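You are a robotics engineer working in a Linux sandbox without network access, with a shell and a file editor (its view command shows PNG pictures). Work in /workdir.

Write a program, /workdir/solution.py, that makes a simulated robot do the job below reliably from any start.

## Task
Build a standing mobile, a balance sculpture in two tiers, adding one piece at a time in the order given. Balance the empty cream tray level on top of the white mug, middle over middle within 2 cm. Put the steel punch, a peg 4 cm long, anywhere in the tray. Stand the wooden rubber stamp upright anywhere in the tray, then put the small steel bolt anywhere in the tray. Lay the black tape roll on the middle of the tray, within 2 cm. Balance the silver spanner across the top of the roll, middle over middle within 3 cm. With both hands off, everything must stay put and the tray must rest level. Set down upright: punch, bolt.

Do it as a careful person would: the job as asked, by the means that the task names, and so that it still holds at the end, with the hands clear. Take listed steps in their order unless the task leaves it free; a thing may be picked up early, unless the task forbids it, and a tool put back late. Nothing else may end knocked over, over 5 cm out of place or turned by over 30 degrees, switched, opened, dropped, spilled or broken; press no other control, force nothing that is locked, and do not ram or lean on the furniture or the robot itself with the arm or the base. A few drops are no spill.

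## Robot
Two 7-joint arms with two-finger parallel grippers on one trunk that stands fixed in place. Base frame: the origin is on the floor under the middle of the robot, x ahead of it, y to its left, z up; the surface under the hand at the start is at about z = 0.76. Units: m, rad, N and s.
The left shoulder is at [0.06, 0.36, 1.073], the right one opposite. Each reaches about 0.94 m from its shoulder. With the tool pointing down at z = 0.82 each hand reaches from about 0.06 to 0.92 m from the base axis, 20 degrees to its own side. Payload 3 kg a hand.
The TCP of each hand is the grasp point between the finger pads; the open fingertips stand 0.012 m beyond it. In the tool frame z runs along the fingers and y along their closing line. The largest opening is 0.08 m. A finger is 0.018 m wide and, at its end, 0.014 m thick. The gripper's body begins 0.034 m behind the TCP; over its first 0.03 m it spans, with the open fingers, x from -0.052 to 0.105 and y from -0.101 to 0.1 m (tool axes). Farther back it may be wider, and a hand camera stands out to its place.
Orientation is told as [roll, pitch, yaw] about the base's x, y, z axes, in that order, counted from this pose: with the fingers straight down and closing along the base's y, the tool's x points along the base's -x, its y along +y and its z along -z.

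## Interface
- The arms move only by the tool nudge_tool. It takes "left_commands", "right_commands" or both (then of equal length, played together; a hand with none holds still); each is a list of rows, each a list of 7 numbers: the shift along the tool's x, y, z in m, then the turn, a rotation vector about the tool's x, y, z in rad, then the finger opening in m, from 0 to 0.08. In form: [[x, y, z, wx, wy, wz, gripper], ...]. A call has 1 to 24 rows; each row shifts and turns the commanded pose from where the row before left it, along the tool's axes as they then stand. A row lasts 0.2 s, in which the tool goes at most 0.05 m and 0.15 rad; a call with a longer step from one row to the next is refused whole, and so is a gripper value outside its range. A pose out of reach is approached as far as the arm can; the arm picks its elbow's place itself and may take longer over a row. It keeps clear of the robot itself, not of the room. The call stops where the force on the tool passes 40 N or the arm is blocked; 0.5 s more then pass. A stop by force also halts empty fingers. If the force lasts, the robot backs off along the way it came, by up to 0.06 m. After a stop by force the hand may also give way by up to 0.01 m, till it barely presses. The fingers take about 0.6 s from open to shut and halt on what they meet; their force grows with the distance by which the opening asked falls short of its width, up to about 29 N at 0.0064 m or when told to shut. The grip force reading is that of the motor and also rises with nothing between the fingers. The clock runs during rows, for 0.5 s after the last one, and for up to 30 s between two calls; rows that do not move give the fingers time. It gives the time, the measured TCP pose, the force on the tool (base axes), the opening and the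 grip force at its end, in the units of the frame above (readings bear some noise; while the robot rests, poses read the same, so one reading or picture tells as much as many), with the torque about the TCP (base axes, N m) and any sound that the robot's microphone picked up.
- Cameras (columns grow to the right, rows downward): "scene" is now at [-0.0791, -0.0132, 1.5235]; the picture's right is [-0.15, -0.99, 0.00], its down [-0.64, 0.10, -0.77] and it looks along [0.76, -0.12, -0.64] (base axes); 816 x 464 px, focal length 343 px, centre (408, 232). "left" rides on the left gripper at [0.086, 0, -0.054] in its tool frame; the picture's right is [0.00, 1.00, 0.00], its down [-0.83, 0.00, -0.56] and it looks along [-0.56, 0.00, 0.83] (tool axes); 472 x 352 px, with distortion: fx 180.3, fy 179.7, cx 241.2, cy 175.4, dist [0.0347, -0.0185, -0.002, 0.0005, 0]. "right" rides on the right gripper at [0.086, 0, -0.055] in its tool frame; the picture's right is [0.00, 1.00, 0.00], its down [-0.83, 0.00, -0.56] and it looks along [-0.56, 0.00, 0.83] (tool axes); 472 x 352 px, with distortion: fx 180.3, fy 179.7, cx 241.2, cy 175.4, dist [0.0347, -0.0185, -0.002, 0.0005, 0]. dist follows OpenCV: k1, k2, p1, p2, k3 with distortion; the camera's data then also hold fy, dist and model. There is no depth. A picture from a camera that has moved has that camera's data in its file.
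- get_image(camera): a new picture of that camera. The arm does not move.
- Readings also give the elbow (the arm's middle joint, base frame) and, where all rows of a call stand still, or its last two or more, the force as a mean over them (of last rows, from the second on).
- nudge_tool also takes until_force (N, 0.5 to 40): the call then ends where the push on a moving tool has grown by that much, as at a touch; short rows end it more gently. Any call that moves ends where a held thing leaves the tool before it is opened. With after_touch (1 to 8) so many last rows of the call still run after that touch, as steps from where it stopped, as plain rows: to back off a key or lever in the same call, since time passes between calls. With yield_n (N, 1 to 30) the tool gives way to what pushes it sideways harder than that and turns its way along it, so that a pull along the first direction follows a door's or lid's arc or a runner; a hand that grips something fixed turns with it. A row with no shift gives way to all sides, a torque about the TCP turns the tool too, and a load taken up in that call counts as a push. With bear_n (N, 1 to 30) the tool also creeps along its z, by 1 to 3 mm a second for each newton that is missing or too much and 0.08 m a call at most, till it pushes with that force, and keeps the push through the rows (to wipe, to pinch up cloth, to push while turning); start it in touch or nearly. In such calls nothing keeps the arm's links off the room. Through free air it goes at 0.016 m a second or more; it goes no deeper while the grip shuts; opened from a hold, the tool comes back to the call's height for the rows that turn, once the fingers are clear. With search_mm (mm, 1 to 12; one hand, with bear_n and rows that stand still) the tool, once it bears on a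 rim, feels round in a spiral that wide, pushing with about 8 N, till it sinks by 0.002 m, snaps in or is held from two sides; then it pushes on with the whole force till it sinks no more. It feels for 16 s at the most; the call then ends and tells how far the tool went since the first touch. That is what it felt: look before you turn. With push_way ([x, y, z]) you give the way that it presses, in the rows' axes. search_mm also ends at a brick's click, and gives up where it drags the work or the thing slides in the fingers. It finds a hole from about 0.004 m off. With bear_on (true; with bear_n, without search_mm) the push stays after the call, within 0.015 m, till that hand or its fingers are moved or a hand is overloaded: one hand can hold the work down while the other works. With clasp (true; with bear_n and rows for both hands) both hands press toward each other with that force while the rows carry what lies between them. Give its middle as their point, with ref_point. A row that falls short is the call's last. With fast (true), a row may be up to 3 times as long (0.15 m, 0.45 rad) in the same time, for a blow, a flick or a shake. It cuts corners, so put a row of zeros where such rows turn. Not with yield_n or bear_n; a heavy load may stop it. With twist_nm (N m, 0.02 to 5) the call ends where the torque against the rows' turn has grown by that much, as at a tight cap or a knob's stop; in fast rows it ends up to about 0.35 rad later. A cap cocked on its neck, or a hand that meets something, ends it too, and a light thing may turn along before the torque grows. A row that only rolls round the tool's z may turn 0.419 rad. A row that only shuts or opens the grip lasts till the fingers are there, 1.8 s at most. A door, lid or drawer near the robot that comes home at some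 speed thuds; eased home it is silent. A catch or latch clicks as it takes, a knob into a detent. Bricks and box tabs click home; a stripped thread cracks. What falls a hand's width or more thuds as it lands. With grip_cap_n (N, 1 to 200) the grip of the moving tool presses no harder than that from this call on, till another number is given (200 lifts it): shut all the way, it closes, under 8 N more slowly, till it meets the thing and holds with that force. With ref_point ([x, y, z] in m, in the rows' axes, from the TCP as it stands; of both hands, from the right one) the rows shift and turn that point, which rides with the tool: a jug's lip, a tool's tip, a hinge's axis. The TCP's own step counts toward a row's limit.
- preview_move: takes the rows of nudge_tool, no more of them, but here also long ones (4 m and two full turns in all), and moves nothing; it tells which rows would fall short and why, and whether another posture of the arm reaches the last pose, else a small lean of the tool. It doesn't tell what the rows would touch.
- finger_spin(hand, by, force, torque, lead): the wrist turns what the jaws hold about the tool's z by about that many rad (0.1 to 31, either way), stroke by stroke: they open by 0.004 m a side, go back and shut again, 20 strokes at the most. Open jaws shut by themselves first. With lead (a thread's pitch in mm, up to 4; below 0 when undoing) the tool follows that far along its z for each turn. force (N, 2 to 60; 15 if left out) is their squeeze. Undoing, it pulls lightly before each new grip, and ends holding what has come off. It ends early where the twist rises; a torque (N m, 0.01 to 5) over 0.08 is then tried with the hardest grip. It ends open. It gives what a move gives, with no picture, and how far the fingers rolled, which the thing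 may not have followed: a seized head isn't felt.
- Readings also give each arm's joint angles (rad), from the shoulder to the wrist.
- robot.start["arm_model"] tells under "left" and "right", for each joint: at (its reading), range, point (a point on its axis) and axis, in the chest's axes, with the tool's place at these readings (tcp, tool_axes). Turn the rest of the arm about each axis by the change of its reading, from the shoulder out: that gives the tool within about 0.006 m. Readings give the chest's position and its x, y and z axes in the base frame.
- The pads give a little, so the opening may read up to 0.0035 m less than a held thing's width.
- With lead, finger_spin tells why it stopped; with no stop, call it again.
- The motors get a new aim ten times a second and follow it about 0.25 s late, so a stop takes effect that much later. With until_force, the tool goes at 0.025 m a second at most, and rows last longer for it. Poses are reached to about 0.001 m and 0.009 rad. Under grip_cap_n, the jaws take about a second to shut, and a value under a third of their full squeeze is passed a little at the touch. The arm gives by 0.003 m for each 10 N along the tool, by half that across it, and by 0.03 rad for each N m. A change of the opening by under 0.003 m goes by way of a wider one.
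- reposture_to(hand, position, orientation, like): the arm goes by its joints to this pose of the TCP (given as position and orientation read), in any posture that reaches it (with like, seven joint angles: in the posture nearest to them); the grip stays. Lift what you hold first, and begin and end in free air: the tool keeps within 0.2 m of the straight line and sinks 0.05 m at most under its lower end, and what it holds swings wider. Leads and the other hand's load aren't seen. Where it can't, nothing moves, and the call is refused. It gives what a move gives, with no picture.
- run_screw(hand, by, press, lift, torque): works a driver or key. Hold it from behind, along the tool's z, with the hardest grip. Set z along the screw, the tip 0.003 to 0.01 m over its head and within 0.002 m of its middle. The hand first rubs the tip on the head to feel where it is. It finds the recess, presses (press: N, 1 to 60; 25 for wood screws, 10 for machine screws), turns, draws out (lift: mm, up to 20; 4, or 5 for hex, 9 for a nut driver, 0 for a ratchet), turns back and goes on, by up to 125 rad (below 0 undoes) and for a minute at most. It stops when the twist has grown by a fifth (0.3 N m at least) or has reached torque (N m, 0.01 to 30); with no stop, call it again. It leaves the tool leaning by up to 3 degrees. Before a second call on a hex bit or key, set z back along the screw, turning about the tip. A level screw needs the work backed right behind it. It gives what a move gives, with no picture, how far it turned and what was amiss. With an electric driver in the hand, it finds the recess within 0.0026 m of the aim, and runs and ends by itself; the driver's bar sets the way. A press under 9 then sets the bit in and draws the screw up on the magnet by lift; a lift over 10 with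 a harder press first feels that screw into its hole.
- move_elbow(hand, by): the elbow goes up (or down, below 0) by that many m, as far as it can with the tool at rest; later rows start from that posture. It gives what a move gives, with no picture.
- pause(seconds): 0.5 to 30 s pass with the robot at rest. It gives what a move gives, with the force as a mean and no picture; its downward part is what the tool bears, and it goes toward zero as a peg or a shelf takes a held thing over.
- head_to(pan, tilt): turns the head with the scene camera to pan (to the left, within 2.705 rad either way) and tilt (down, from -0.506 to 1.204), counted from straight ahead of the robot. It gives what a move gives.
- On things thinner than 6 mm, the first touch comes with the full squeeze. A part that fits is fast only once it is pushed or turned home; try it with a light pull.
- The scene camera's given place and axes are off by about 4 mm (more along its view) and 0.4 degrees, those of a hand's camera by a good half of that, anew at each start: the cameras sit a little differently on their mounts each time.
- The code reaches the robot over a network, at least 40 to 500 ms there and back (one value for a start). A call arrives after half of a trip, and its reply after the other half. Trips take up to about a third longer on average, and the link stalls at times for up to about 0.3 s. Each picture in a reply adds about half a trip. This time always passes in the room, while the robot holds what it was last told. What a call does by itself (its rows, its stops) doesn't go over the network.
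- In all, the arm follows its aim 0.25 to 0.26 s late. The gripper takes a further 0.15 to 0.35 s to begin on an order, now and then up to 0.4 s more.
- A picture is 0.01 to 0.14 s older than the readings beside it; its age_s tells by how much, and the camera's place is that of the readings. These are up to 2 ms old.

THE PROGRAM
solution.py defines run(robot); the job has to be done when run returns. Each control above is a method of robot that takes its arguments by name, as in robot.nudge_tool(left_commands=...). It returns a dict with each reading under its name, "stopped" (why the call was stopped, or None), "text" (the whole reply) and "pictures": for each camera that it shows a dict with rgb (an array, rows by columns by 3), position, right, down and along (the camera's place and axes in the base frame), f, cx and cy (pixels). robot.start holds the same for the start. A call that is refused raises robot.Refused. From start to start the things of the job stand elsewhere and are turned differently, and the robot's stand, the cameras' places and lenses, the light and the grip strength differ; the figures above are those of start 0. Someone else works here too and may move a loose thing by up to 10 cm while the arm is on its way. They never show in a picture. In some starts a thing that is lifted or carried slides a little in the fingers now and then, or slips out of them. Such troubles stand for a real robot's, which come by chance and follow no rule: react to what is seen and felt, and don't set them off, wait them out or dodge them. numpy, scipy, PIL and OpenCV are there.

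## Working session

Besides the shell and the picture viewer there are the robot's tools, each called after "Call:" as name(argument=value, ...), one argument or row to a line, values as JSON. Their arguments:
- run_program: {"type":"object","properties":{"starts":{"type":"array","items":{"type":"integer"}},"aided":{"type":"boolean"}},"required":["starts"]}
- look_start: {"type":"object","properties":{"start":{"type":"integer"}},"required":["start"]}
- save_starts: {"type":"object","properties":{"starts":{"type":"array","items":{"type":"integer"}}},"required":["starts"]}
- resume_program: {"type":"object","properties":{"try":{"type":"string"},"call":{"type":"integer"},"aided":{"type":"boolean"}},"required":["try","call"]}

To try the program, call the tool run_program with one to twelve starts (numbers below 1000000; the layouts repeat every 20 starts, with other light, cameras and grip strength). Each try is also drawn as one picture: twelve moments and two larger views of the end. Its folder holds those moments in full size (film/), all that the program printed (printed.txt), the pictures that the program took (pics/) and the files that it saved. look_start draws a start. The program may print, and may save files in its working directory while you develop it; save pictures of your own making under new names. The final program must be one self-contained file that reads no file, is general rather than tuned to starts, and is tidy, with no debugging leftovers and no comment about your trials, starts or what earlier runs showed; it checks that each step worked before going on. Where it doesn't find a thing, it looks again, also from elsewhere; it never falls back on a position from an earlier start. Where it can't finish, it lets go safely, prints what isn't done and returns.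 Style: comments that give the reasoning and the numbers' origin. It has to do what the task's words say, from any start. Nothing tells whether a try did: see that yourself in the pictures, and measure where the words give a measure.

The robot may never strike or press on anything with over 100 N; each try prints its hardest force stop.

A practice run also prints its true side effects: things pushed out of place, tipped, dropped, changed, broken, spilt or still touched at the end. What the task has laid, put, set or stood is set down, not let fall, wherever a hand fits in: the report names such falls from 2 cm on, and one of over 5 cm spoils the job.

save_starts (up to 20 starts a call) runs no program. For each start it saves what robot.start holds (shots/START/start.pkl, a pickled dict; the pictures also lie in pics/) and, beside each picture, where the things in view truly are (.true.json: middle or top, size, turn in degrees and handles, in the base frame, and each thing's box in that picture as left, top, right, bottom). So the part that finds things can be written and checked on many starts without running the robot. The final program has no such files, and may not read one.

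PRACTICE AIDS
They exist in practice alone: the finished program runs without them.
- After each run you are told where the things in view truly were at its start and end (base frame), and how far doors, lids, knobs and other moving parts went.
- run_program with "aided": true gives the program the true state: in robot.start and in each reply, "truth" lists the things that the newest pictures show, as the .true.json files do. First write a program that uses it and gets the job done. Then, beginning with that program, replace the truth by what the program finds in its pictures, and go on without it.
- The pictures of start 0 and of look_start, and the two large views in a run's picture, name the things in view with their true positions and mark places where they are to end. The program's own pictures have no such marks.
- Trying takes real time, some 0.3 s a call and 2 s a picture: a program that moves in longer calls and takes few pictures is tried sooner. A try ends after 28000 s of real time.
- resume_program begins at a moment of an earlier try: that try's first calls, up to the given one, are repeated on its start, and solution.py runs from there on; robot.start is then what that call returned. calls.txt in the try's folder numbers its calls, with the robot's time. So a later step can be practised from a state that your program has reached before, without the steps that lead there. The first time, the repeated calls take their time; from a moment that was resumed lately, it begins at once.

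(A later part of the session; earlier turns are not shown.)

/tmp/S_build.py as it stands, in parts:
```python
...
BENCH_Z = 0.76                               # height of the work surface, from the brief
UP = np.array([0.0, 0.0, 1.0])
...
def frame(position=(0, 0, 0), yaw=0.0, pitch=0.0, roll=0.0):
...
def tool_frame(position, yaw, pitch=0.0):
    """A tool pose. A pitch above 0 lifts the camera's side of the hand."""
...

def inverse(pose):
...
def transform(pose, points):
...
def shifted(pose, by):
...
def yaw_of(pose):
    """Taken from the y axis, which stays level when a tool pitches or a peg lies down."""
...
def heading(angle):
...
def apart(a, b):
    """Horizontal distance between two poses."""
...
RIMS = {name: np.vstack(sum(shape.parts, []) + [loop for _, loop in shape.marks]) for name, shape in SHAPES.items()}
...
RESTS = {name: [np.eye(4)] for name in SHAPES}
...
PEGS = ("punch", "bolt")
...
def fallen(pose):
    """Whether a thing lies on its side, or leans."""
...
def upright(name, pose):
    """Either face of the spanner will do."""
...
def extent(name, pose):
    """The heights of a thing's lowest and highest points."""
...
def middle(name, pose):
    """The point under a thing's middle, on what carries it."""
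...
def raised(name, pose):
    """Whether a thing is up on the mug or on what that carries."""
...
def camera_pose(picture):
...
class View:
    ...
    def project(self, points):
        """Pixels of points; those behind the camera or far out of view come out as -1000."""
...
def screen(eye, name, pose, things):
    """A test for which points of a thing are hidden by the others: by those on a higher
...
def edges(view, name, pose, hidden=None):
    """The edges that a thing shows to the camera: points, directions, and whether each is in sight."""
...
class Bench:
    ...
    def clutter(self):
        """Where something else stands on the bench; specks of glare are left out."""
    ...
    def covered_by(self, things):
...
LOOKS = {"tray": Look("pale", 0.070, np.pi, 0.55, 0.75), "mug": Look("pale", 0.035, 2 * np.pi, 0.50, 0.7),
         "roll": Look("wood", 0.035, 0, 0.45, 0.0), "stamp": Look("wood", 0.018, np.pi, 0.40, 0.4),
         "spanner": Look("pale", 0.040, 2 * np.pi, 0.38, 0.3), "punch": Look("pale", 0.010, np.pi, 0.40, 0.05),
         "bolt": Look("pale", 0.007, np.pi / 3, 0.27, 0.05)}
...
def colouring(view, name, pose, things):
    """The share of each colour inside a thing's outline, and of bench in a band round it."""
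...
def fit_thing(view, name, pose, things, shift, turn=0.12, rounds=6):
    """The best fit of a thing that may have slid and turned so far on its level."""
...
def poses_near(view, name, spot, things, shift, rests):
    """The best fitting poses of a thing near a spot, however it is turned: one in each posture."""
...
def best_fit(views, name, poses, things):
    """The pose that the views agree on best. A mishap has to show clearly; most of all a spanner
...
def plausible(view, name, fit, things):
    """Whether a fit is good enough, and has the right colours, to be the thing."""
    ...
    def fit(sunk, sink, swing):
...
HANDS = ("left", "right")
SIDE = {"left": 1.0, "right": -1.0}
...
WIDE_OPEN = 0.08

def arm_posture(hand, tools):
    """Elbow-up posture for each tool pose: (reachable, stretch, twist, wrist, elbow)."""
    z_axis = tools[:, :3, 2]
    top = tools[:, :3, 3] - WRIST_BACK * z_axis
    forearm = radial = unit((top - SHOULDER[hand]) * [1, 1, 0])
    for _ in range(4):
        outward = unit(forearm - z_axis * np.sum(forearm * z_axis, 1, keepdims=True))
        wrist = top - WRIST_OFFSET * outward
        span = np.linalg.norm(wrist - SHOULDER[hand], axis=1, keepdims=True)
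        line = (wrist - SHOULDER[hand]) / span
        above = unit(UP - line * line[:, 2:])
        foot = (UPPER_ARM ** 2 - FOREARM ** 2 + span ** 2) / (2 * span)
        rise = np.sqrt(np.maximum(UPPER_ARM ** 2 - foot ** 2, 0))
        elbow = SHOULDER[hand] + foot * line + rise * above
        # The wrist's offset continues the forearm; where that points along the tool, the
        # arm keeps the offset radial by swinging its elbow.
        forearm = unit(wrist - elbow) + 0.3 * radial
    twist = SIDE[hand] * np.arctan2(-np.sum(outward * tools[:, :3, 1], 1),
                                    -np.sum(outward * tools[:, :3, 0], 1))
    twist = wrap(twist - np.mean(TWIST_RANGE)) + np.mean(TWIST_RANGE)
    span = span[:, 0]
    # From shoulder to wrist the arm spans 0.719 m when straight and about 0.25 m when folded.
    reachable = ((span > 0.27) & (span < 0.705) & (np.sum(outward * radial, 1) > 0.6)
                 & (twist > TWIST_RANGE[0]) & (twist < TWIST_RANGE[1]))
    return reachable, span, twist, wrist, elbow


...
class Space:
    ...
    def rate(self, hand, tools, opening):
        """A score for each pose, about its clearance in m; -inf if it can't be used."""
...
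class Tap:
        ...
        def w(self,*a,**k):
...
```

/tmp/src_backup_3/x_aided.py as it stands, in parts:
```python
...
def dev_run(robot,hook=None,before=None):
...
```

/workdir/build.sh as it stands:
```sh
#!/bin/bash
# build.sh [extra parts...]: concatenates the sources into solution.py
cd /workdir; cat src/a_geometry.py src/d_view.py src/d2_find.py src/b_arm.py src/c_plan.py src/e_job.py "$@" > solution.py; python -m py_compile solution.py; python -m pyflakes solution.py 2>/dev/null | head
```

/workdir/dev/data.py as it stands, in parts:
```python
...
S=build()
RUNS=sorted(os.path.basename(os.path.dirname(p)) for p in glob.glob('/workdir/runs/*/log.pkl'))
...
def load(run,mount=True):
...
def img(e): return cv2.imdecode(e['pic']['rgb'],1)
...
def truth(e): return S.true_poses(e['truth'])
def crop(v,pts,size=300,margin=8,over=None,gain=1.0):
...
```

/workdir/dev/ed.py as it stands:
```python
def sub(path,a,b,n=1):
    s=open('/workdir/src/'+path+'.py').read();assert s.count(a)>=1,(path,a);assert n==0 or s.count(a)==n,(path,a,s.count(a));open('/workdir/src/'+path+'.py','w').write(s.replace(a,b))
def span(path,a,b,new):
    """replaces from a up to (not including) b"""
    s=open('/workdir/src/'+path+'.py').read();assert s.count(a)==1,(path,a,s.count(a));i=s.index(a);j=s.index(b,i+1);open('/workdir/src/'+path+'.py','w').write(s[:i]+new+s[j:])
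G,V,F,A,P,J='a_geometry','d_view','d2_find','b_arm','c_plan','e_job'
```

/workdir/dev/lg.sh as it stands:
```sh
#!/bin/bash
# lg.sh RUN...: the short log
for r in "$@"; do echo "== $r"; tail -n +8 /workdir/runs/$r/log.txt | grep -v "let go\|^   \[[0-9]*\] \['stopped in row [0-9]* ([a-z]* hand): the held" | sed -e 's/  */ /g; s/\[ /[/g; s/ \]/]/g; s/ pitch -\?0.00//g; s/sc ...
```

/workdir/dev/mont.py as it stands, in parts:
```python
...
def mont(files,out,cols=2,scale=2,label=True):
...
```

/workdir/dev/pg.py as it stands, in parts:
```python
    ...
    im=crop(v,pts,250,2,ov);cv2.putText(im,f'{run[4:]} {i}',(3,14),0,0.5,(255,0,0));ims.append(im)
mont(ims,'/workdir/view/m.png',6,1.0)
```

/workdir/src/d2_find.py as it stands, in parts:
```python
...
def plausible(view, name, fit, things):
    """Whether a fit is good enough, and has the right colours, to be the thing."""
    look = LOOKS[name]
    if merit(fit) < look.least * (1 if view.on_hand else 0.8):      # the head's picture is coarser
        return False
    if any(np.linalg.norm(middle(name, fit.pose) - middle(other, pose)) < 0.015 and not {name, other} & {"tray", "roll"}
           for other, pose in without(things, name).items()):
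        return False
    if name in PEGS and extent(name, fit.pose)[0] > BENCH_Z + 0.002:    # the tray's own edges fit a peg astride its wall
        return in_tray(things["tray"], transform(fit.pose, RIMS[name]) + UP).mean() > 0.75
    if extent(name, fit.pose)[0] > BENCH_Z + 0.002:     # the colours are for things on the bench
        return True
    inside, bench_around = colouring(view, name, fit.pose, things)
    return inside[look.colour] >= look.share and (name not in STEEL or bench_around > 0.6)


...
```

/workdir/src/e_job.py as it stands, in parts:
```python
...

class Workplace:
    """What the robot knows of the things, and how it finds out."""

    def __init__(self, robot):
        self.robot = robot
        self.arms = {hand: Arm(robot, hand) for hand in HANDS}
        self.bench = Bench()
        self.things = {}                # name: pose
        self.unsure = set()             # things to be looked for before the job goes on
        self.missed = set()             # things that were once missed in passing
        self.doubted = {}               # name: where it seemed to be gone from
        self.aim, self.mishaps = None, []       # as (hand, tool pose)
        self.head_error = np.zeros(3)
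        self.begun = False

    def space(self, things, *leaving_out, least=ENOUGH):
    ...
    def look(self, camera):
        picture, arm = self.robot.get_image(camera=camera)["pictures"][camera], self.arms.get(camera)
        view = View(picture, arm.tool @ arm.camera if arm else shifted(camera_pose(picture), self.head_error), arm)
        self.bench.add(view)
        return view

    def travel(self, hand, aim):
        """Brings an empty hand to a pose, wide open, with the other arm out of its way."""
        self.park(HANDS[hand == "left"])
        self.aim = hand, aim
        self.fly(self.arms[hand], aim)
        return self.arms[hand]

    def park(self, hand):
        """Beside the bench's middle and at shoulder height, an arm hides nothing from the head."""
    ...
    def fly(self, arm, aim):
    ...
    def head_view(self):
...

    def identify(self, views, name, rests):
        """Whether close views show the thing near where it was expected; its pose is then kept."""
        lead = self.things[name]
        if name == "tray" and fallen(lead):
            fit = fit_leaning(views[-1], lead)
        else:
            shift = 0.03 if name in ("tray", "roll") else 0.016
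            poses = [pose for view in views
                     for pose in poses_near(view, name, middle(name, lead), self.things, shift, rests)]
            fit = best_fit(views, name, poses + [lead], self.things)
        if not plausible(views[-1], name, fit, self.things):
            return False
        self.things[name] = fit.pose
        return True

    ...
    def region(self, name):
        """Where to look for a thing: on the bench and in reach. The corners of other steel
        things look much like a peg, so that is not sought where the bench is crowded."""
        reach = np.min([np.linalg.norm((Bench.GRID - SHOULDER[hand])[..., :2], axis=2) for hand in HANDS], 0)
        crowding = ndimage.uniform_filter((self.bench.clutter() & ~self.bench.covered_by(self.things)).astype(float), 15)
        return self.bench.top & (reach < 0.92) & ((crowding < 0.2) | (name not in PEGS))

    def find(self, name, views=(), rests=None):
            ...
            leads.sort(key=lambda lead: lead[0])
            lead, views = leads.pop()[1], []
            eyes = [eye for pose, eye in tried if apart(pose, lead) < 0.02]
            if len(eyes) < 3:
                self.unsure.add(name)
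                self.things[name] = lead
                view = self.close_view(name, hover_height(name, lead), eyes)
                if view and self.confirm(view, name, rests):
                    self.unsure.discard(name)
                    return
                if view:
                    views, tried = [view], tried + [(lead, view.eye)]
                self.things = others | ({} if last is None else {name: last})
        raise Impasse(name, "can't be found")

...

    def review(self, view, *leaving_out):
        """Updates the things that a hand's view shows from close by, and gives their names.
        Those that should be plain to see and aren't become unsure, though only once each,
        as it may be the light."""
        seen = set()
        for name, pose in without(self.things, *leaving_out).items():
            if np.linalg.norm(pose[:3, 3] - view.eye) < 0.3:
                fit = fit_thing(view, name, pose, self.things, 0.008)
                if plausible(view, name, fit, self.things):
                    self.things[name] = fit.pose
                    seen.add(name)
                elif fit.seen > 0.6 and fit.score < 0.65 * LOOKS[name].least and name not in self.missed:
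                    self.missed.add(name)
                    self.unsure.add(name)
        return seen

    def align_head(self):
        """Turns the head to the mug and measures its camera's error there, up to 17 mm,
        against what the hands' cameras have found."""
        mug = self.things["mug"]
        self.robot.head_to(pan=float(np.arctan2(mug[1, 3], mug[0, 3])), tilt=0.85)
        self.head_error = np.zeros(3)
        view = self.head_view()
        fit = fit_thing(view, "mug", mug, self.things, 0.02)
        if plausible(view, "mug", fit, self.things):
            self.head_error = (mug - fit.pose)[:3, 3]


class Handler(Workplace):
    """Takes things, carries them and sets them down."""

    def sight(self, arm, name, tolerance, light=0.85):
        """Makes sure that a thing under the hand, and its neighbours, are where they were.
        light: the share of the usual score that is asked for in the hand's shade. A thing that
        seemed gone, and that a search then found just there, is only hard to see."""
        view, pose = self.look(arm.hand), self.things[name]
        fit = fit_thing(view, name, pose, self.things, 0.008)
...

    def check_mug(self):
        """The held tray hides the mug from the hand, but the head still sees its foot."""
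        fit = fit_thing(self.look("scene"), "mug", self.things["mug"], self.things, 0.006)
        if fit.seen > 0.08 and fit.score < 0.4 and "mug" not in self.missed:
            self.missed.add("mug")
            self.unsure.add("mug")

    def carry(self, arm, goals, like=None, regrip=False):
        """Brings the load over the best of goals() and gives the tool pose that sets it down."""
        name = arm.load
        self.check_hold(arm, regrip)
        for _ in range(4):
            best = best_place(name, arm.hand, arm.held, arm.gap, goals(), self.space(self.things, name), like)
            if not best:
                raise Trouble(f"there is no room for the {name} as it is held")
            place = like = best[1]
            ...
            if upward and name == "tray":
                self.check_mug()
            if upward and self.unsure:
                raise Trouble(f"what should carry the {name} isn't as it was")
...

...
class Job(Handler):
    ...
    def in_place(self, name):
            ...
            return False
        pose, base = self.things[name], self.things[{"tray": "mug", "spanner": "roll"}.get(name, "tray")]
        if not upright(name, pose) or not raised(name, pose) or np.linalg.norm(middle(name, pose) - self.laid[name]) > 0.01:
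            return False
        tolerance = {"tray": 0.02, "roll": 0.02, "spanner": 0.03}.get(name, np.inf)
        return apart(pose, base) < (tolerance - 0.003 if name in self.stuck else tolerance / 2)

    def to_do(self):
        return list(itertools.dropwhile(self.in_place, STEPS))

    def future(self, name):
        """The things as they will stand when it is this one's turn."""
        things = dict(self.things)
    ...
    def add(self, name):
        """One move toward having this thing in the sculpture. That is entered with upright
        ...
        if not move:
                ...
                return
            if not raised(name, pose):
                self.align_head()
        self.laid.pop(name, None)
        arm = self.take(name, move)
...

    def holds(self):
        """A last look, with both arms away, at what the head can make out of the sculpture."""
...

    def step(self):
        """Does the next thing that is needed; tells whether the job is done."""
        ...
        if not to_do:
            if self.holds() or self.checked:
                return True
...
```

```bash
cd /workdir/dev; export OMP_NUM_THREADS=1; python - <<'E'
from ed import *
sub(J,'''    def identify(self, views, name, rests):
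        """Whether close views show the thing near where it was expected; its pose is then kept."""
''','''    def identify(self, views, name, rests, shift=None):
        """Whether close views show the thing near where it was expected; its pose is then kept."""
''')
sub(J,'''            shift = 0.03 if name in ("tray", "roll") else 0.016
''','''            shift = shift or (0.03 if name in ("tray", "roll") else 0.016)
''')
sub(J,'''                    self.unsure.discard(name)
                    return
''','''                    self.unsure.discard(name)
                    self.bench.bare |= self.bench.covered_by({name: self.things[name]})
                    return
''')
sub(J,'''ndimage.uniform_filter((self.bench.clutter() & ~self.bench.covered_by(self.things)).astype(float), 15)''','''ndimage.uniform_filter(self.bench.clutter().astype(float), 15)''')
sub(J,'''                elif fit.seen > 0.6 and fit.score < 0.65 * LOOKS[name].least and name not in self.missed:
                    self.missed.add(name)
                    self.unsure.add(name)
        return seen
''','''                elif fit.seen > 0.6 and fit.score < 0.65 * LOOKS[name].least:
                    self.miss(name)
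        return seen
''')
span(J,'    def review(','        seen = set()','''    def miss(self, name):
        """A thing that isn't seen in passing becomes unsure; only once, as it may be the light."""
        if name not in self.missed:
            self.missed.add(name)
            self.unsure.add(name)

    def review(self, view, *leaving_out):
        """Updates the things that a hand's view shows from close by, and gives their names."""
''')
span(J,'    def align_head(','class Handler','''    def glance(self, *names):
        """Whether the head, with both arms away, sees these things where they should be. Its
        camera's error, up to 17 mm on the bench, is measured on the first and allowed for."""
        first, view = self.things[names[0]], self.head_view()
        error = (fit_thing(view, names[0], first, self.things, 0.02).pose - first)[:3, 3]
        things = {name: shifted(pose, error) for name, pose in self.things.items()}
        return all(fit_thing(view, name, things[name], things, 0.008).score > 0.7 * LOOKS[name].least for name in names)


''')
sub(J,'''        self.head_error = np.zeros(3)
''','')
sub(J,'''arm.tool @ arm.camera if arm else shifted(camera_pose(picture), self.head_error), arm)''','''arm.tool @ arm.camera if arm else camera_pose(picture), arm)''')
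span(J,'    def check_mug(','    def carry(','''    def check_mug(self, arm):
        """The held tray hides the mug from its own hand and from the head, so the free arm looks
        in under it, from its own side. A mug that was moved, by 0.1 m at most, is followed."""
        mug = self.things["mug"]
        tools = [tool_frame(mug[:3, 3] - 0.33 * heading(yaw) + 0.22 * UP, yaw, -0.55)
                 for yaw in -SIDE[arm.hand] * np.array([1.0, 1.3, 1.6, 1.9])]
        scores = self.space(self.things).rate(arm.hand, tools, WIDE_OPEN)
        if not np.isfinite(scores.max()):
            return
        self.fly(arm, tools[np.argmax(scores)])
        view = self.look(arm.hand)
        self.park(arm.hand)
        still_there = plausible(view, "mug", fit_thing(view, "mug", mug, self.things, 0.006), self.things)
        if not still_there and not self.identify([view], "mug", RESTS["mug"], 0.1):
            self.miss("mug")

''')
sub(J,'''                self.check_mug()
''','''                self.check_mug(self.arms[other_hand(arm.hand)])
''')
sub(J,'''self.park(HANDS[hand == "left"])''','''self.park(other_hand(hand))''')
sub(A,'''def arm_posture(''','''def other_hand(hand):
    return HANDS[hand == "left"]


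def arm_posture(''')
sub(J,'''            if not raised(name, pose):
                self.align_head()
''','''            if not raised(name, pose) and "mug" not in self.missed and not self.glance("mug"):
                return self.miss("mug")
''')
span(J,'    def holds(','    def step(','')
sub(J,'''            if self.holds() or self.checked:''','''            if self.checked or self.glance("tray", "stamp", "roll", "spanner"):''')
span(J,'        pose, base = self.things[name], self.things[{"tray"','    def to_do(','''        pose, base = self.things[name], self.things[{"tray": "mug", "spanner": "roll"}.get(name, "tray")]
        if not upright(name, pose) or not raised(name, pose):
            return False
        if name in TOLERANCE:
            return apart(pose, base) < (TOLERANCE[name] - 0.003 if name in self.stuck else TOLERANCE[name] / 2)
        # A small piece that has been nudged may stay, as long as it leaves the roll its place.
        nudge = np.linalg.norm(middle(name, pose) - self.laid[name])
        from_middle = np.linalg.norm(transform(inverse(base) @ pose, RIMS[name])[:, :2], axis=1).min()
        return nudge < 0.01 or (nudge < 0.04 and (from_middle > 0.062 or "roll" in self.laid))

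''')
sub(J,'''

class Workplace:''','''TOLERANCE = {"tray": 0.02, "roll": 0.02, "spanner": 0.03}       # middle over middle, from the task


class Workplace:''')
E
sed -n 1,14p ../src/e_job.py
cat > gl.py <<'E'
from data import *
# the head's glance on the first and last head pictures, and flat-tray scores
for run in RUNS:
    if run<'009': continue
    L=load(run)
    for i,e in enumerate(L):
        if e['cam']=='scene' and any(k in e['tag'] for k in('align_head','holds','glance')):
            th=e['things'];names=['mug'] if not S.raised('tray',th['tray']) else ['tray','stamp','roll','spanner']
            v=view(e);first=th[names[0]];err=(S.fit_thing(v,names[0],first,th,0.02).pose-first)[:3,3];t2={n:S.shifted(p,err) for n,p in th.items()}
            print(run,i,np.round(err*1000),[(n,round(float(S.fit_thing(v,n,t2[n],t2,0.008).score/S.LOOKS[n].least),2)) for n in names])
        if e['cam']!='scene' and 'tray' in e['things'] and S.raised('tray',e['things']['tray']) and e['tag'].split(' ')[0] in('set_down:tray','inspect:tray'):
            th=e['things'];v=view(e);f=S.best_fit([v],'tray',list(S.poses_near(v,'tray',S.middle('tray',th['tray']),th,0.03,S.RESTS['tray'])),th)
            print('      ',run,i,'tray %.2f seen %.2f'%(f.score,f.seen),truth(e).get('tray',(0,None))[1])
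E
python gl.py
```

```text
# --------------------------------------------------------------------------------------
# The job: looking, handling, and deciding what comes next.
# --------------------------------------------------------------------------------------

# Wide views of the bench for a hand's camera, 0.36 m over it: (hand, distance from the
# shoulder, direction, pitch). The first four cover the space in front of the robot.
WIDE_VIEWS = [(hand, radius, SIDE[hand] * azimuth, pitch)
              for radius, pitch, azimuths in ((0.56, 0.3, (0.2, -0.5)), (0.66, 0.1, (0.5, -0.1, -0.7)), (0.42, 0.3, (0.6, -0.2, -0.9)))
              for hand in HANDS for azimuth in azimuths]
TOLERANCE = {"tray": 0.02, "roll": 0.02, "spanner": 0.03}       # middle over middle, from the task


class Workplace:
    """What the robot knows of the things, and how it finds out."""
009_start0 21 [-8.  9.  0.] [('mug', 1.22)]
       009_start0 28 tray 0.76 seen 1.00 0
009_start0 68 [-8. 10.  0.] [('tray', 1.07), ('stamp', 1.42), ('roll', 1.43), ('spanner', 1.14)]
010_start17 27 [-1. -4.  0.] [('mug', 1.32)]
       010_start17 34 tray 0.81 seen 1.00 0
010_start17 75 [ 2. -1.  0.] [('tray', 1.0), ('stamp', 1.62), ('roll', 1.43), ('spanner', 1.2)]
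010_start18 21 [ 7. -3.  0.] [('mug', 1.26)]
       010_start18 28 tray 0.84 seen 1.00 0
010_start18 63 [ 5. -3.  0.] [('tray', 0.98), ('stamp', 1.36), ('roll', 1.36), ('spanner', 1.38)]
010_start19 21 [7. 5. 0.] [('mug', 1.15)]
       010_start19 28 tray 0.85 seen 1.00 0
010_start23 21 [7. 2. 0.] [('mug', 1.26)]
010_start23 25 [8. 2. 0.] [('mug', 1.26)]
       010_start23 32 tray 0.82 seen 1.00 0
010_start24 27 [-2. -8.  0.] [('mug', 1.34)]
010_start24 33 [-2. -8.  0.] [('mug', 1.34)]
       010_start24 40 tray 0.81 seen 1.00 0
010_start24 81 [-1. -7.  0.] [('tray', 1.11), ('stamp', 1.38), ('roll', 1.48), ('spanner', 1.01)]
010_start27 15 [14. -2.  0.] [('mug', 1.22)]
       010_start27 22 tray 0.77 seen 1.00 0
010_start27 87 [13. -2.  0.] [('tray', 0.97), ('stamp', 1.39), ('roll', 1.35), ('spanner', 1.44)]
012_start2 24 [-3. -3.  0.] [('mug', 1.34)]
       012_start2 31 tray 0.83 seen 1.00 0
012_start3 21 [-4. -4.  0.] [('mug', 1.26)]
       012_start3 28 tray 0.81 seen 1.00 0
012_start3 127 [-4. -4.  0.] [('mug', 1.26)]
       012_start3 134 tray 0.79 seen 1.00 0
012_start4 49 [-3. -1.  0.] [('mug', 1.23)]
       012_start4 56 tray 0.84 seen 1.00 0
012_start5 15 [-2. -2.  0.] [('mug', 1.29)]
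       012_start5 22 tray 0.85 seen 1.00 0
013_start11 15 [-15. -14.   0.] [('mug', 0.42)]
013_start11 21 [-15. -15.   0.] [('mug', 0.42)]
       013_start11 28 tray 0.57 seen 0.72 37
       013_start11 30 tray 0.42 seen 0.96 37
       013_start11 32 tray 0.31 seen 0.99 37
       013_start11 36 tray 0.42 seen 1.00 37
013_start4 37 [-3. -1.  0.] [('mug', 1.23)]
       013_start4 42 tray 0.25 seen 1.00 33
013_start4 59 [-3. -0.  0.] [('mug', 1.34)]
       013_start4 66 tray 0.82 seen 1.00 0
       013_start4 87 tray 0.80 seen 0.88 0
013_start4 126 [-3.  0.  0.] [('tray', 1.03), ('stamp', 1.32), ('roll', 1.53), ('spanner', 0.94)]
013_start6 27 [-1.  3.  0.] [('mug', 1.31)]
       013_start6 32 tray 0.28 seen 0.71 40
013_start6 49 [-1.  2.  0.] [('mug', 1.17)]
       013_start6 56 tray 0.86 seen 1.00 0
       013_start6 70 tray 0.84 seen 0.91 0
       013_start6 113 tray 0.79 seen 0.91 0
013_start6 121 [1. 1. 0.] [('tray', 1.15), ('stamp', 1.24), ('roll', 1.32), ('spanner', 1.39)]
013_start9 30 [ 4. -6.  0.] [('mug', 1.26)]
013_start9 35 [ 4. -6.  0.] [('mug', 1.27)]
013_start9 41 [ 4. -6.  0.] [('mug', 1.27)]
       013_start9 48 tray 0.87 seen 1.00 0
       013_start9 74 tray 0.73 seen 0.86 0
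       013_start9 104 tray 0.80 seen 0.86 0
       013_start9 141 tray 0.82 seen 1.00 0
013_start9 202 [ 3. -9.  0.] [('tray', 1.05), ('stamp', 1.35), ('roll', 1.36), ('spanner', 1.18)]
```

```bash
cd /workdir/dev; export OMP_NUM_THREADS=1; python - <<'E'
from ed import *
sub(F,'''    if name in PEGS and extent(name, fit.pose)[0] > BENCH_Z + 0.002: ''','''    if name == "tray" and view.on_hand and raised(name, fit.pose) and not fallen(fit.pose):
        return fit.score > 0.65         # a level tray fits to 0.73 or more, a tipped one to 0.57 at most
    if name in PEGS and extent(name, fit.pose)[0] > BENCH_Z + 0.002: ''')
E
cat > /tmp/r.py <<'E'
def run(robot):
    rng=np.random.default_rng(int(np.asarray(robot.start['pictures']['scene']['rgb']).sum()));st={}
    def hook(tap,f,kw):
        job=tap.job
        if not st and any(a.load=='tray' for a in job.arms.values()):
            st['done']=1;m=job.things['mug'];way=np.arctan2(*(job.things['tray']-m)[1::-1,3])+rng.uniform(-1.7,1.7)
            job.things['mug']=frame(m[:3,3]+rng.uniform(0.05,0.09)*heading(way),yaw_of(m)+rng.uniform(-.5,.5));print('FOOL mug',np.round(m[:3,3],3),np.round(job.things['mug'][:3,3],3))
        return f(**kw)
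    dev_run(robot,hook)
E
cd ..; ./build.sh src/x_aided.py /tmp/r.py
```

```text
(no output)
```

Call:
run_program(
  starts=[51,44,56,48],
  aided=true,
)

```text
start 51: the program ran to its end; ended at 1143 s after 415 calls; force stops 0; side effects: none; picture: runs/014_start51/film.png
truly, at the start (base frame, m): sample tray middle [0.559, -0.3, 0.772], turned 90.0 degrees; mug middle [0.576, -0.109, 0.807], turned 77.0 degrees; spare punch middle [0.52, 0.372, 0.78], turned 20.0 degrees; sample tray top [0.559, -0.3, 0.764], turned 90.0 degrees; rubber stamp middle [0.465, 0.336, 0.795], turned -6.0 degrees; cover bolt middle [0.447, 0.073, 0.773], turned -69.0 degrees; duct tape middle [0.795, -0.012, 0.784], turned -4.0 degrees; spanner middle [0.665, 0.165, 0.764], turned 90.0 degrees; mouse shell middle [0.84, -0.361, 0.774], turned -17.0 degrees; button insert middle [0.946, -0.303, 0.798], turned 172.0 degrees; mouse shell middle [0.909, 0.358, 0.782], turned 62.0 degrees; button insert middle [0.948, -0.288, 0.773], turned -106.0 degrees; button insert middle [0.956, -0.254, 0.78], turned 133.0 degrees; button insert middle [0.958, -0.324, 0.787], turned -24.0 degrees
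truly, at the end (base frame, m): sample tray middle [0.628, -0.37, 0.772], turned -90.0 degrees; mug middle [0.655, -0.101, 0.807], turned 77.0 degrees; spare punch middle [0.52, 0.372, 0.78], turned 20.0 degrees; sample tray top [0.628, -0.37, 0.764], turned -90.0 degrees; rubber stamp middle [0.465, 0.336, 0.795], turned -6.0 degrees; cover bolt middle [0.447, 0.073, 0.773], turned -69.0 degrees; duct tape middle [0.809, 0.171, 0.784], turned 42.0 degrees; spanner middle [0.665, 0.165, 0.764], turned 90.0 degrees; sponge middle [0.58, -0.9, 0.776]; degreaser spray trigger middle [0.586, -1.06, 0.94], turned to -0.0 degrees (shut 0.0, open 20.0)
truly, parts that move: tally counter key slides from 0 (shut) to 7 (open) mm: -0 at the start, -0 to -0 on the way, -0 at the end; tally counter zeroing knob turns from 0 (shut) to 36000 (open) degrees: 0 at the start, 0 to 0 on the way, 0 at the end; bench scale tare button slides from 0 (shut) to 2 (open) mm: -0 at the start, -0 to -0 on the way, -0 at the end; degreaser spray trigger turns from 0 (shut) to 20 (open) degrees: -0 at the start, -0 to -0 on the way, -0 at the end
Stuck: the bolt can't be found.
LEFT ['tray', 'punch', 'stamp', 'bolt', 'roll', 'spanner'] cpu 310 troubles 32

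start 44: the program ran to its end; ended at 619 s after 287 calls; force stops 0; side effects: none; picture: runs/014_start44/film.png
truly, at the start (base frame, m): sample tray middle [0.51, -0.358, 0.772], turned 90.0 degrees; mug middle [0.487, 0.121, 0.807], turned -171.0 degrees; spare punch middle [0.408, 0.255, 0.78], turned 2.0 degrees; sample tray top [0.51, -0.358, 0.764], turned 90.0 degrees; rubber stamp middle [0.411, 0.345, 0.795], turned -30.0 degrees; cover bolt middle [0.422, 0.027, 0.773], turned -166.0 degrees; duct tape middle [0.741, 0.137, 0.784], turned 96.0 degrees; spanner middle [0.595, 0.488, 0.764], turned 90.0 degrees; mouse shell middle [0.859, 0.408, 0.782], turned 62.0 degrees; mouse shell middle [0.79, -0.311, 0.774], turned -17.0 degrees
truly, at the end (base frame, m): sample tray middle [0.505, 0.124, 0.867], turned 151.0 degrees; spare punch middle [0.468, 0.054, 0.879], turned 1.0 degrees; rubber stamp middle [0.546, 0.196, 0.894], turned 150.0 degrees; cover bolt middle [0.523, 0.045, 0.872], turned 178.0 degrees; duct tape middle [0.504, 0.122, 0.883], turned 168.0 degrees; spanner middle [0.505, 0.122, 0.909], turned 152.0 degrees; degreaser spray trigger middle [0.536, -1.01, 0.94], turned to -0.0 degrees (shut 0.0, open 20.0); sponge middle [0.53, -0.85, 0.776]; degreaser spray middle [0.53, -0.98, 0.872], turned 100.0 degrees
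truly, parts that move: tally counter key slides from 0 (shut) to 7 (open) mm: -0 at the start, -0 to -0 on the way, -0 at the end; tally counter zeroing knob turns from 0 (shut) to 36000 (open) degrees: 0 at the start, 0 to 0 on the way, 0 at the end; degreaser spray trigger turns from 0 (shut) to 20 (open) degrees: -0 at the start, -0 to -0 on the way, -0 at the end
LEFT [] cpu 98 troubles 1

start 56: the program ran to its end; ended at 142 s after 53 calls; force stops 0; side effects: none; picture: runs/014_start56/film.png
truly, at the start (base frame, m): sample tray middle [0.046, -0.807, 0.772], turned 45.0 degrees; mug middle [0.389, -0.533, 0.807], turned -64.0 degrees; spare punch middle [0.48, -0.291, 0.78], turned -116.0 degrees; sample tray top [0.046, -0.807, 0.764], turned 45.0 degrees; rubber stamp middle [0.656, -0.365, 0.795], turned 46.0 degrees; cover bolt middle [0.513, -0.499, 0.773], turned -74.0 degrees; duct tape middle [0.673, -0.646, 0.786], turned 41.0 degrees; spanner middle [0.742, -0.153, 0.764], turned 45.0 degrees; counting dish middle [0.191, -1.054, 0.781], turned 45.0 degrees; mouse shell middle [0.339, -0.92, 0.774], turned -62.0 degrees
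truly, at the end (base frame, m): sample tray middle [0.046, -0.807, 0.772], turned 45.0 degrees; mug middle [0.389, -0.533, 0.807], turned -64.0 degrees; spare punch middle [0.48, -0.291, 0.78], turned -116.0 degrees; sample tray top [0.046, -0.807, 0.764], turned 45.0 degrees; rubber stamp middle [0.656, -0.365, 0.795], turned 46.0 degrees; cover bolt middle [0.513, -0.499, 0.773], turned -74.0 degrees; duct tape middle [0.673, -0.646, 0.786], turned 41.0 degrees; spanner middle [0.742, -0.153, 0.764], turned 45.0 degrees; mouse shell middle [0.339, -0.92, 0.774], turned -62.0 degrees; button insert middle [0.454, -0.954, 0.798], turned 127.0 degrees; button insert middle [0.452, -0.96, 0.792], turned 116.0 degrees; button insert middle [0.496, -0.926, 0.78], turned 88.0 degrees; button insert middle [0.466, -0.945, 0.773], turned -151.0 degrees; button insert middle [0.448, -0.977, 0.787], turned -69.0 degrees; button insert middle [0.512, -0.903, 0.768], turned -47.0 degrees; button insert middle [0.496, -0.932, 0.775], turned 11.0 degrees
truly, parts that move: press lever turns from 0 (shut) to 110 (open) degrees: -0 at the start, -0 to -0 on the way, -0 at the end
Stuck: the tray can't be found.
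LEFT ['tray', 'punch', 'stamp', 'bolt', 'roll', 'spanner'] cpu 19 troubles 0

start 48: the program ran to its end; ended at 625 s after 284 calls; force stops 0; side effects: none; picture: runs/014_start48/film.png
truly, at the start (base frame, m): sample tray middle [0.592, -0.466, 0.772], turned 90.0 degrees; mug middle [0.656, -0.307, 0.807], turned -9.0 degrees; spare punch middle [0.585, 0.134, 0.78], turned -86.0 degrees; sample tray top [0.592, -0.466, 0.764], turned 90.0 degrees; rubber stamp middle [0.586, 0.04, 0.795], turned -116.0 degrees; cover bolt middle [0.546, -0.036, 0.773], turned 40.0 degrees; duct tape middle [0.78, 0.089, 0.784], turned -179.0 degrees; spanner middle [0.622, 0.441, 0.764], turned 90.0 degrees; mouse shell middle [0.909, 0.308, 0.782], turned 62.0 degrees
truly, at the end (base frame, m): sample tray middle [0.64, -0.302, 0.867], turned -174.0 degrees; mug middle [0.656, -0.307, 0.807], turned -9.0 degrees; spare punch middle [0.633, -0.223, 0.879], turned -131.0 degrees; rubber stamp middle [0.648, -0.383, 0.894], turned -175.0 degrees; cover bolt middle [0.579, -0.247, 0.872], turned 40.0 degrees; duct tape middle [0.642, -0.3, 0.883], turned -91.0 degrees; spanner middle [0.642, -0.3, 0.909], turned 6.0 degrees
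truly, parts that move: tally counter zeroing knob turns from 0 (shut) to 36000 (open) degrees: 0 at the start, 0 to 0 on the way, 0 at the end; tally counter key slides from 0 (shut) to 7 (open) mm: -0 at the start, -0 to -0 on the way, -0 at the end
LEFT [] cpu 94 troubles 1
```

```bash
cd /workdir; head -12 runs/014_start56/log.txt; W=150 dev/lg.sh 014_start51 | head -70; W=150 dev/lg.sh 014_start44 014_start48
```

```text
Stuck: the tray can't be found.
LEFT ['tray', 'punch', 'stamp', 'bolt', 'roll', 'spanner'] cpu 19
== 014_start51
[50] find mug pics 22-23 at [0.65 -0.119 0.76] tilt 0 | err [0 1 0] tt 0
[50] take roll left 0.025 pick [0.748 0.001 0.794] yaw -105 -> [0.769 0.146 0.794] yaw -60
[71] set_down roll pics 29-29 at [0.809 0.171 0.76] tilt 0 | err [0 0 0] tt 0
[71] take tray right 0.034 pick [0.559 -0.392 0.779] yaw 0 -> [0.737 -0.083 0.874] yaw 112
FOOL mug [0.651 -0.118 0.76] [0.639 -0.171 0.76]
[96] set_down tray pics 36-36 at [0.639 -0.171 0.855] tilt 0 | err [-39 51 36] tt 34 unsure {'tray'}
[102] find tray pics 37-39 at [0.677 -0.222 0.754] tilt 34 | err [-1 0 -1] tt 34
[102] take tray right 0.020 pick [0.75 -0.164 0.836] yaw 130 pitch -0.55 -> [0.724 -0.486 0.785] yaw 92 pitch 0.04
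! the tray isn't where it was.
 [107] pic 41 hand at [0.749 -0.162 0.935]
[110] find tray pics 42-42 at [0.676 -0.215 0.758] tilt 30 | err [-2 7 -5] tt 34
[110] take tray right 0.020 pick [0.749 -0.158 0.832] yaw 130 pitch -0.55 -> [0.724 -0.488 0.783] yaw 91 pitch -0.02
! the right hand was stopped in row 12 (right hand): the force on the tool changed by as much as was asked; the commanded pose now lies on the row's l
 [115] pic 44 hand at [0.738 -0.16 0.844]
[118] find tray pics 45-45 at [0.67 -0.224 0.746] tilt 29 | err [-8 -2 -18] tt 34
[118] take tray right 0.010 pick [0.599 -0.284 0.819] yaw 128 pitch -0.55 -> [0.632 -0.396 0.783] yaw -1 pitch -0.05
! the tray isn't where it was.
 [120] pic 46 hand at [0.599 -0.285 0.966]
[122] find tray pics 47-47 at [0.674 -0.219 0.743] tilt 26 | err [-4 3 -27] tt 34
[122] take tray right -0.000 pick [0.602 -0.278 0.809] yaw -52 pitch 0.85 -> [0.629 -0.554 0.782] yaw -1 pitch 0.40
! the tray isn't where it was.
 [129] pic 49 hand at [0.604 -0.278 0.893]
[134] find tray pics 50-51 at [0.673 -0.212 0.747] tilt 26 | err [-5 10 -23] tt 34
[134] take tray right -0.001 pick [0.748 -0.158 0.813] yaw -53 pitch 0.65 -> [0.723 -0.491 0.781] yaw -91 pitch 0.20
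! the tray isn't where it was.
 [136] pic 52 hand at [0.748 -0.158 0.954]
[138] find tray pics 53-53 at [0.674 -0.215 0.745] tilt 27 | err [-4 7 -24] tt 34
[138] take tray right -0.000 pick [0.75 -0.16 0.813] yaw -52 pitch 0.65 -> [0.723 -0.491 0.781] yaw -90 pitch 0.18
! the tray isn't where it was.
 [143] pic 55 hand at [0.756 -0.169 0.897]
[146] find tray pics 56-56 at [0.672 -0.218 0.76] tilt 23 | err [-6 4 -17] tt 34
[146] take tray right 0.003 pick [0.601 -0.277 0.82] yaw 128 pitch -0.55 -> [0.63 -0.397 0.779] yaw -0 pitch -0.14
! the tray isn't where it was.
 [150] pic 58 hand at [0.603 -0.272 0.896]
[153] find tray pics 59-59 at [0.671 -0.223 0.742] tilt 27 | err [-7 -1 -27] tt 34
[153] take tray right 0.005 pick [0.599 -0.282 0.81] yaw -53 pitch 0.85 -> [0.631 -0.553 0.78] yaw 0 pitch 0.38
! the tray isn't where it was.
 [159] pic 61 hand at [0.605 -0.28 0.893]
[162] find tray pics 62-62 at [0.686 -0.236 0.733] tilt 28 | err [8 -14 -35] tt 34
[162] take tray right 0.012 pick [0.614 -0.295 0.802] yaw 127 pitch -0.55 -> [0.629 -0.397 0.78] yaw 0 pitch -0.06
! the tray isn't where it was.
 [165] pic 63 hand at [0.614 -0.295 0.944]
[167] find tray pics 64-64 at [0.671 -0.218 0.755] tilt 23 | err [-7 4 -22] tt 34
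[167] take tray right -0.023 pick [0.747 -0.163 0.815] yaw 128 pitch -0.55 -> [0.723 -0.49 0.78] yaw 90 pitch -0.15
! the tray isn't where it was.
 [169] pic 65 hand at [0.746 -0.163 0.949]
[171] find tray pics 66-66 at [0.676 -0.216 0.748] tilt 24 | err [-2 6 -27] tt 34
[171] take tray right -0.001 pick [0.751 -0.161 0.81] yaw -52 pitch 0.65 -> [0.723 -0.49 0.78] yaw -90 pitch 0.23
! the tray isn't where it was.
 [173] pic 67 hand at [0.751 -0.162 0.945]
[177] find tray pics 68-69 at [0.673 -0.214 0.74] tilt 32 | err [-5 8 -18] tt 34
[177] take tray right -0.019 pick [0.747 -0.156 0.819] yaw 130 pitch -0.55 -> [0.724 -0.486 0.786] yaw 92
! the tray isn't where it was.
 [179] pic 70 hand at [0.747 -0.157 0.972]
[181] find tray pics 71-71 at [0.673 -0.224 0.736] tilt 30 | err [-5 -2 -26] tt 34
[181] take tray right 0.004 pick [0.602 -0.283 0.81] yaw 127 pitch -0.55 -> [0.628 -0.398 0.784] yaw 2 pitch -0.04
! the right hand was stopped in row 12 (right hand): the force on the tool changed by as much as was asked; the commanded pose now lies on the row's l
 [186] pic 73 hand at [0.61 -0.281 0.822]
[189] find tray pics 74-74 at [0.682 -0.238 0.737] tilt 29 | err [-8 -7 -25] tt 29
[189] take tray right 0.012 pick [0.767 -0.2 0.806] yaw -64 pitch 0.85 -> [0.723 -0.49 0.779] yaw -90 pitch 0.35
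! the right hand fell short of its aim.
 [191] pic 74 hand at [0.731 -0.208 0.954]
[193] find tray pics 75-75 at [0.687 -0.224 0.764] tilt 21 | err [-3 7 -10] tt 29
[193] take tray right -0.007 pick [0.771 -0.185 0.821] yaw 116 pitch -0.55 -> [0.723 -0.49 0.779] yaw 90 pitch -0.18
! the tray isn't where it was.
 [199] pic 77 hand at [0.768 -0.194 0.894]
[202] find tray pics 78-78 at [0.695 -0.231 0.739] tilt 30 | err [5 0 -21] tt 29
[202] take tray right 0.013 pick [0.78 -0.194 0.809] yaw 116 pitch -0.55 -> [0.723 -0.49 0.78] yaw 90 pitch -0.03
! the tray isn't where it was.
== 014_start44
[32] take punch left 0.007 pick [0.408 0.255 0.788] yaw -45 pitch 0.25 -> [0.69 0.32 0.788] yaw -45 pitch 0.25
[56] set_down punch pics 21-21 at [0.692 0.322 0.76] tilt 0 | err [1 -1 0] tt 0
[56] take bolt right 0.016 pick [0.422 0.028 0.781] yaw 75 -> [0.51 -0.13 0.781] yaw 45
[81] set_down bolt pics 27-27 at [0.51 -0.129 0.76] tilt 0 | err [-1 1 0] tt 0
[84] take tray right 0.035 pick [0.51 -0.451 0.779] yaw 0 -> [0.588 0.084 0.874] yaw 62
FOOL mug [0.506 0.127 0.76] [0.548 0.088 0.76]
! what should carry the tray isn't as it was.
 [103] pic 34 hand at [0.629 0.044 0.863]
[103] put_down tray
[115] set_down tray pics 37-37 at [0.569 -0.34 0.76] tilt 0 | err [0 0 0] tt 0 unsure {'mug'}
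[119] find mug pics 38-39 at [0.505 0.125 0.76] tilt 0 | err [-1 0 0] tt 0
[119] take tray right 0.035 pick [0.569 -0.433 0.779] yaw -0 -> [0.587 0.081 0.874] yaw 62
[147] set_down tray pics 46-46 at [0.505 0.124 0.855] tilt 0 | err [0 0 0] tt 0
[147] take punch left 0.024 pick [0.692 0.322 0.788] yaw -120 -> [0.467 0.054 0.887] yaw -120
[175] set_down punch pics 53-53 at [0.467 0.053 0.859] tilt 0 | err [-1 -1 0] tt 0
[175] take stamp right 0.025 pick [0.411 0.345 0.815] yaw 165 -> [0.544 0.195 0.914] yaw -14
[206] set_down stamp pics 60-60 at [0.547 0.196 0.859] tilt 0 | err [2 0 0] tt 0
[206] take bolt left 0.023 pick [0.51 -0.129 0.781] yaw -60 -> [0.525 0.045 0.88] yaw -45
[234] set_down bolt pics 67-67 at [0.524 0.044 0.859] tilt 0 | err [1 -1 0] tt 0
[234] take roll left 0.027 pick [0.729 0.18 0.794] yaw -165 -> [0.458 0.123 0.893] yaw -90
[261] set_down roll pics 74-74 at [0.505 0.121 0.859] tilt 0 | err [1 -1 0] tt 0
[261] take spanner left 0.016 pick [0.602 0.488 0.773] yaw -97 -> [0.505 0.121 0.917] yaw -29
[285] set_down spanner pics 81-81 at [0.508 0.122 0.904] tilt 0 | err [3 0 -1] tt 2
LEFT [] cpu 98
== 014_start48
[31] take tray right 0.032 pick [0.592 -0.559 0.779] yaw -0 -> [0.731 -0.295 0.874] yaw 96
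FOOL mug [0.638 -0.304 0.76] [0.561 -0.345 0.76]
! what should carry the tray isn't as it was.
 [51] pic 21 hand at [0.654 -0.342 0.894]
[51] put_down tray
[64] set_down tray pics 24-24 at [0.637 -0.61 0.76] tilt 0 | err [1 0 0] tt 0 unsure {'tray', 'mug'}
[66] find tray pics 25-25 at [0.636 -0.61 0.76] tilt 0 | err [0 0 0] tt 0
[70] find mug pics 26-27 at [0.639 -0.304 0.76] tilt 0 | err [1 0 0] tt 0
[70] take tray right 0.034 pick [0.636 -0.517 0.779] yaw 0 -> [0.546 -0.313 0.874] yaw 96
[98] set_down tray pics 34-34 at [0.64 -0.3 0.855] tilt 0 | err [0 2 0] tt 0
[98] take punch right 0.019 pick [0.585 0.135 0.788] yaw 135 -> [0.632 -0.221 0.887] yaw 90
[124] set_down punch pics 41-41 at [0.633 -0.222 0.859] tilt 0 | err [0 1 0] tt 0
[124] take stamp right 0.034 pick [0.584 0.041 0.815] yaw 153 -> [0.649 -0.383 0.914] yaw 96
[149] set_down stamp pics 48-48 at [0.648 -0.381 0.859] tilt 0 | err [0 2 0] tt 0
[149] take bolt right 0.023 pick [0.546 -0.035 0.781] yaw 15 -> [0.579 -0.248 0.88] yaw 15
[175] set_down bolt pics 55-55 at [0.58 -0.247 0.859] tilt 0 | err [1 0 0] tt 0
[175] take roll left 0.032 pick [0.739 0.066 0.794] yaw -60 -> [0.649 -0.004 0.794] yaw -60
[203] set_down roll pics 61-61 at [0.691 0.019 0.76] tilt 0 | err [1 0 0] tt 0
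[203] take roll right 0.025 pick [0.715 -0.022 0.794] yaw 30 -> [0.682 -0.278 0.893] yaw 120
[231] set_down roll pics 67-67 at [0.642 -0.299 0.859] tilt 0 | err [0 1 0] tt 0
[231] take spanner left 0.029 pick [0.623 0.442 0.773] yaw -90 -> [0.54 0.23 0.773] yaw -90
[255] set_down spanner pics 73-73 at [0.54 0.23 0.76] tilt 0 | err [1 0 0] tt 1
[255] take spanner right 0.015 pick [0.54 0.23 0.773] yaw 91 -> [0.642 -0.299 0.917] yaw 6
[282] set_down spanner pics 80-80 at [0.642 -0.301 0.904] tilt 0 | err [0 -1 -1] tt 1
LEFT [] cpu 94
```

```bash
cd /workdir/dev; export OMP_NUM_THREADS=1; python - <<'E'
from data import *
ims=[]
for run in ('014_start51','014_start44','014_start48'):
    L=load(run)
    for i,e in enumerate(L):
        if 'check_mug' in e['tag']:
            v=view(e);th=e['things'];mug=th['mug'];T=truth(e)['mug'][0]
            f=S.fit_thing(v,'mug',mug,th,0.006);g=S.fit_thing(v,'mug',T,th,0.006);w=S.best_fit([v],'mug',S.poses_near(v,'mug',mug[:3,3],th,0.1,S.RESTS['mug']),th)
            print(run,i,'believed %.2f %.2f'%(f.score,f.seen),S.plausible(v,'mug',f,th),'true %.2f %.2f'%(g.score,g.seen),S.plausible(v,'mug',g,th),np.round((g.pose-T)[:2,3]*1000),S.colouring(v,'mug',g.pose,th)[0],'wide %.2f'%w.score,np.round((w.pose-T)[:2,3]*1000))
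            ov=[]
            for col,p in(((0,0,255),f.pose),((0,255,0),g.pose)):
                pts,d,ins=S.edges(v,'mug',p,S.screen(v.eye,'mug',p,th));ov.append((col,v.project(pts[ins])))
            ims+=[cv2.resize(img(e)[:,:,::-1],(472,352)),crop(v,S.transform(mug,S.RIMS['mug']),352,30),crop(v,S.transform(mug,S.RIMS['mug']),352,30,ov)]
mont(ims,'/workdir/view/m.png',3,0.9)
E
```

```text
014_start51 35 believed -0.20 0.24 False true 0.53 0.35 False [ 2. -4.] {'bench': np.float64(0.15335659368852148), 'wood': np.float64(0.0), 'pale': np.float64(0.8313541981941082)} wide 0.54 [ 2. -5.]
014_start44 34 believed -0.03 0.26 False true 0.63 0.34 False [ 1. -8.] {'bench': np.float64(0.1517831923086432), 'wood': np.float64(0.0), 'pale': np.float64(0.8141263165051424)} wide 0.63 [ 1. -9.]
014_start44 45 believed 0.69 0.26 False true 0.69 0.26 False [ 2. -8.] {'bench': np.float64(0.11951470912847303), 'wood': np.float64(0.0), 'pale': np.float64(0.725857268598743)} wide 0.75 [ 3. -9.]
014_start48 21 believed 0.15 0.34 False true 0.57 0.50 False [ 6. -3.] {'bench': np.float64(0.036492111882552726), 'wood': np.float64(0.0), 'pale': np.float64(0.9602962399938424)} wide 0.57 [ 6. -3.]
014_start48 33 believed 0.65 0.31 False true 0.63 0.31 False [ 5. -5.] {'bench': np.float64(0.13473229430037548), 'wood': np.float64(0.0), 'pale': np.float64(0.8139285431604951)} wide 0.67 [ 6. -5.]
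```

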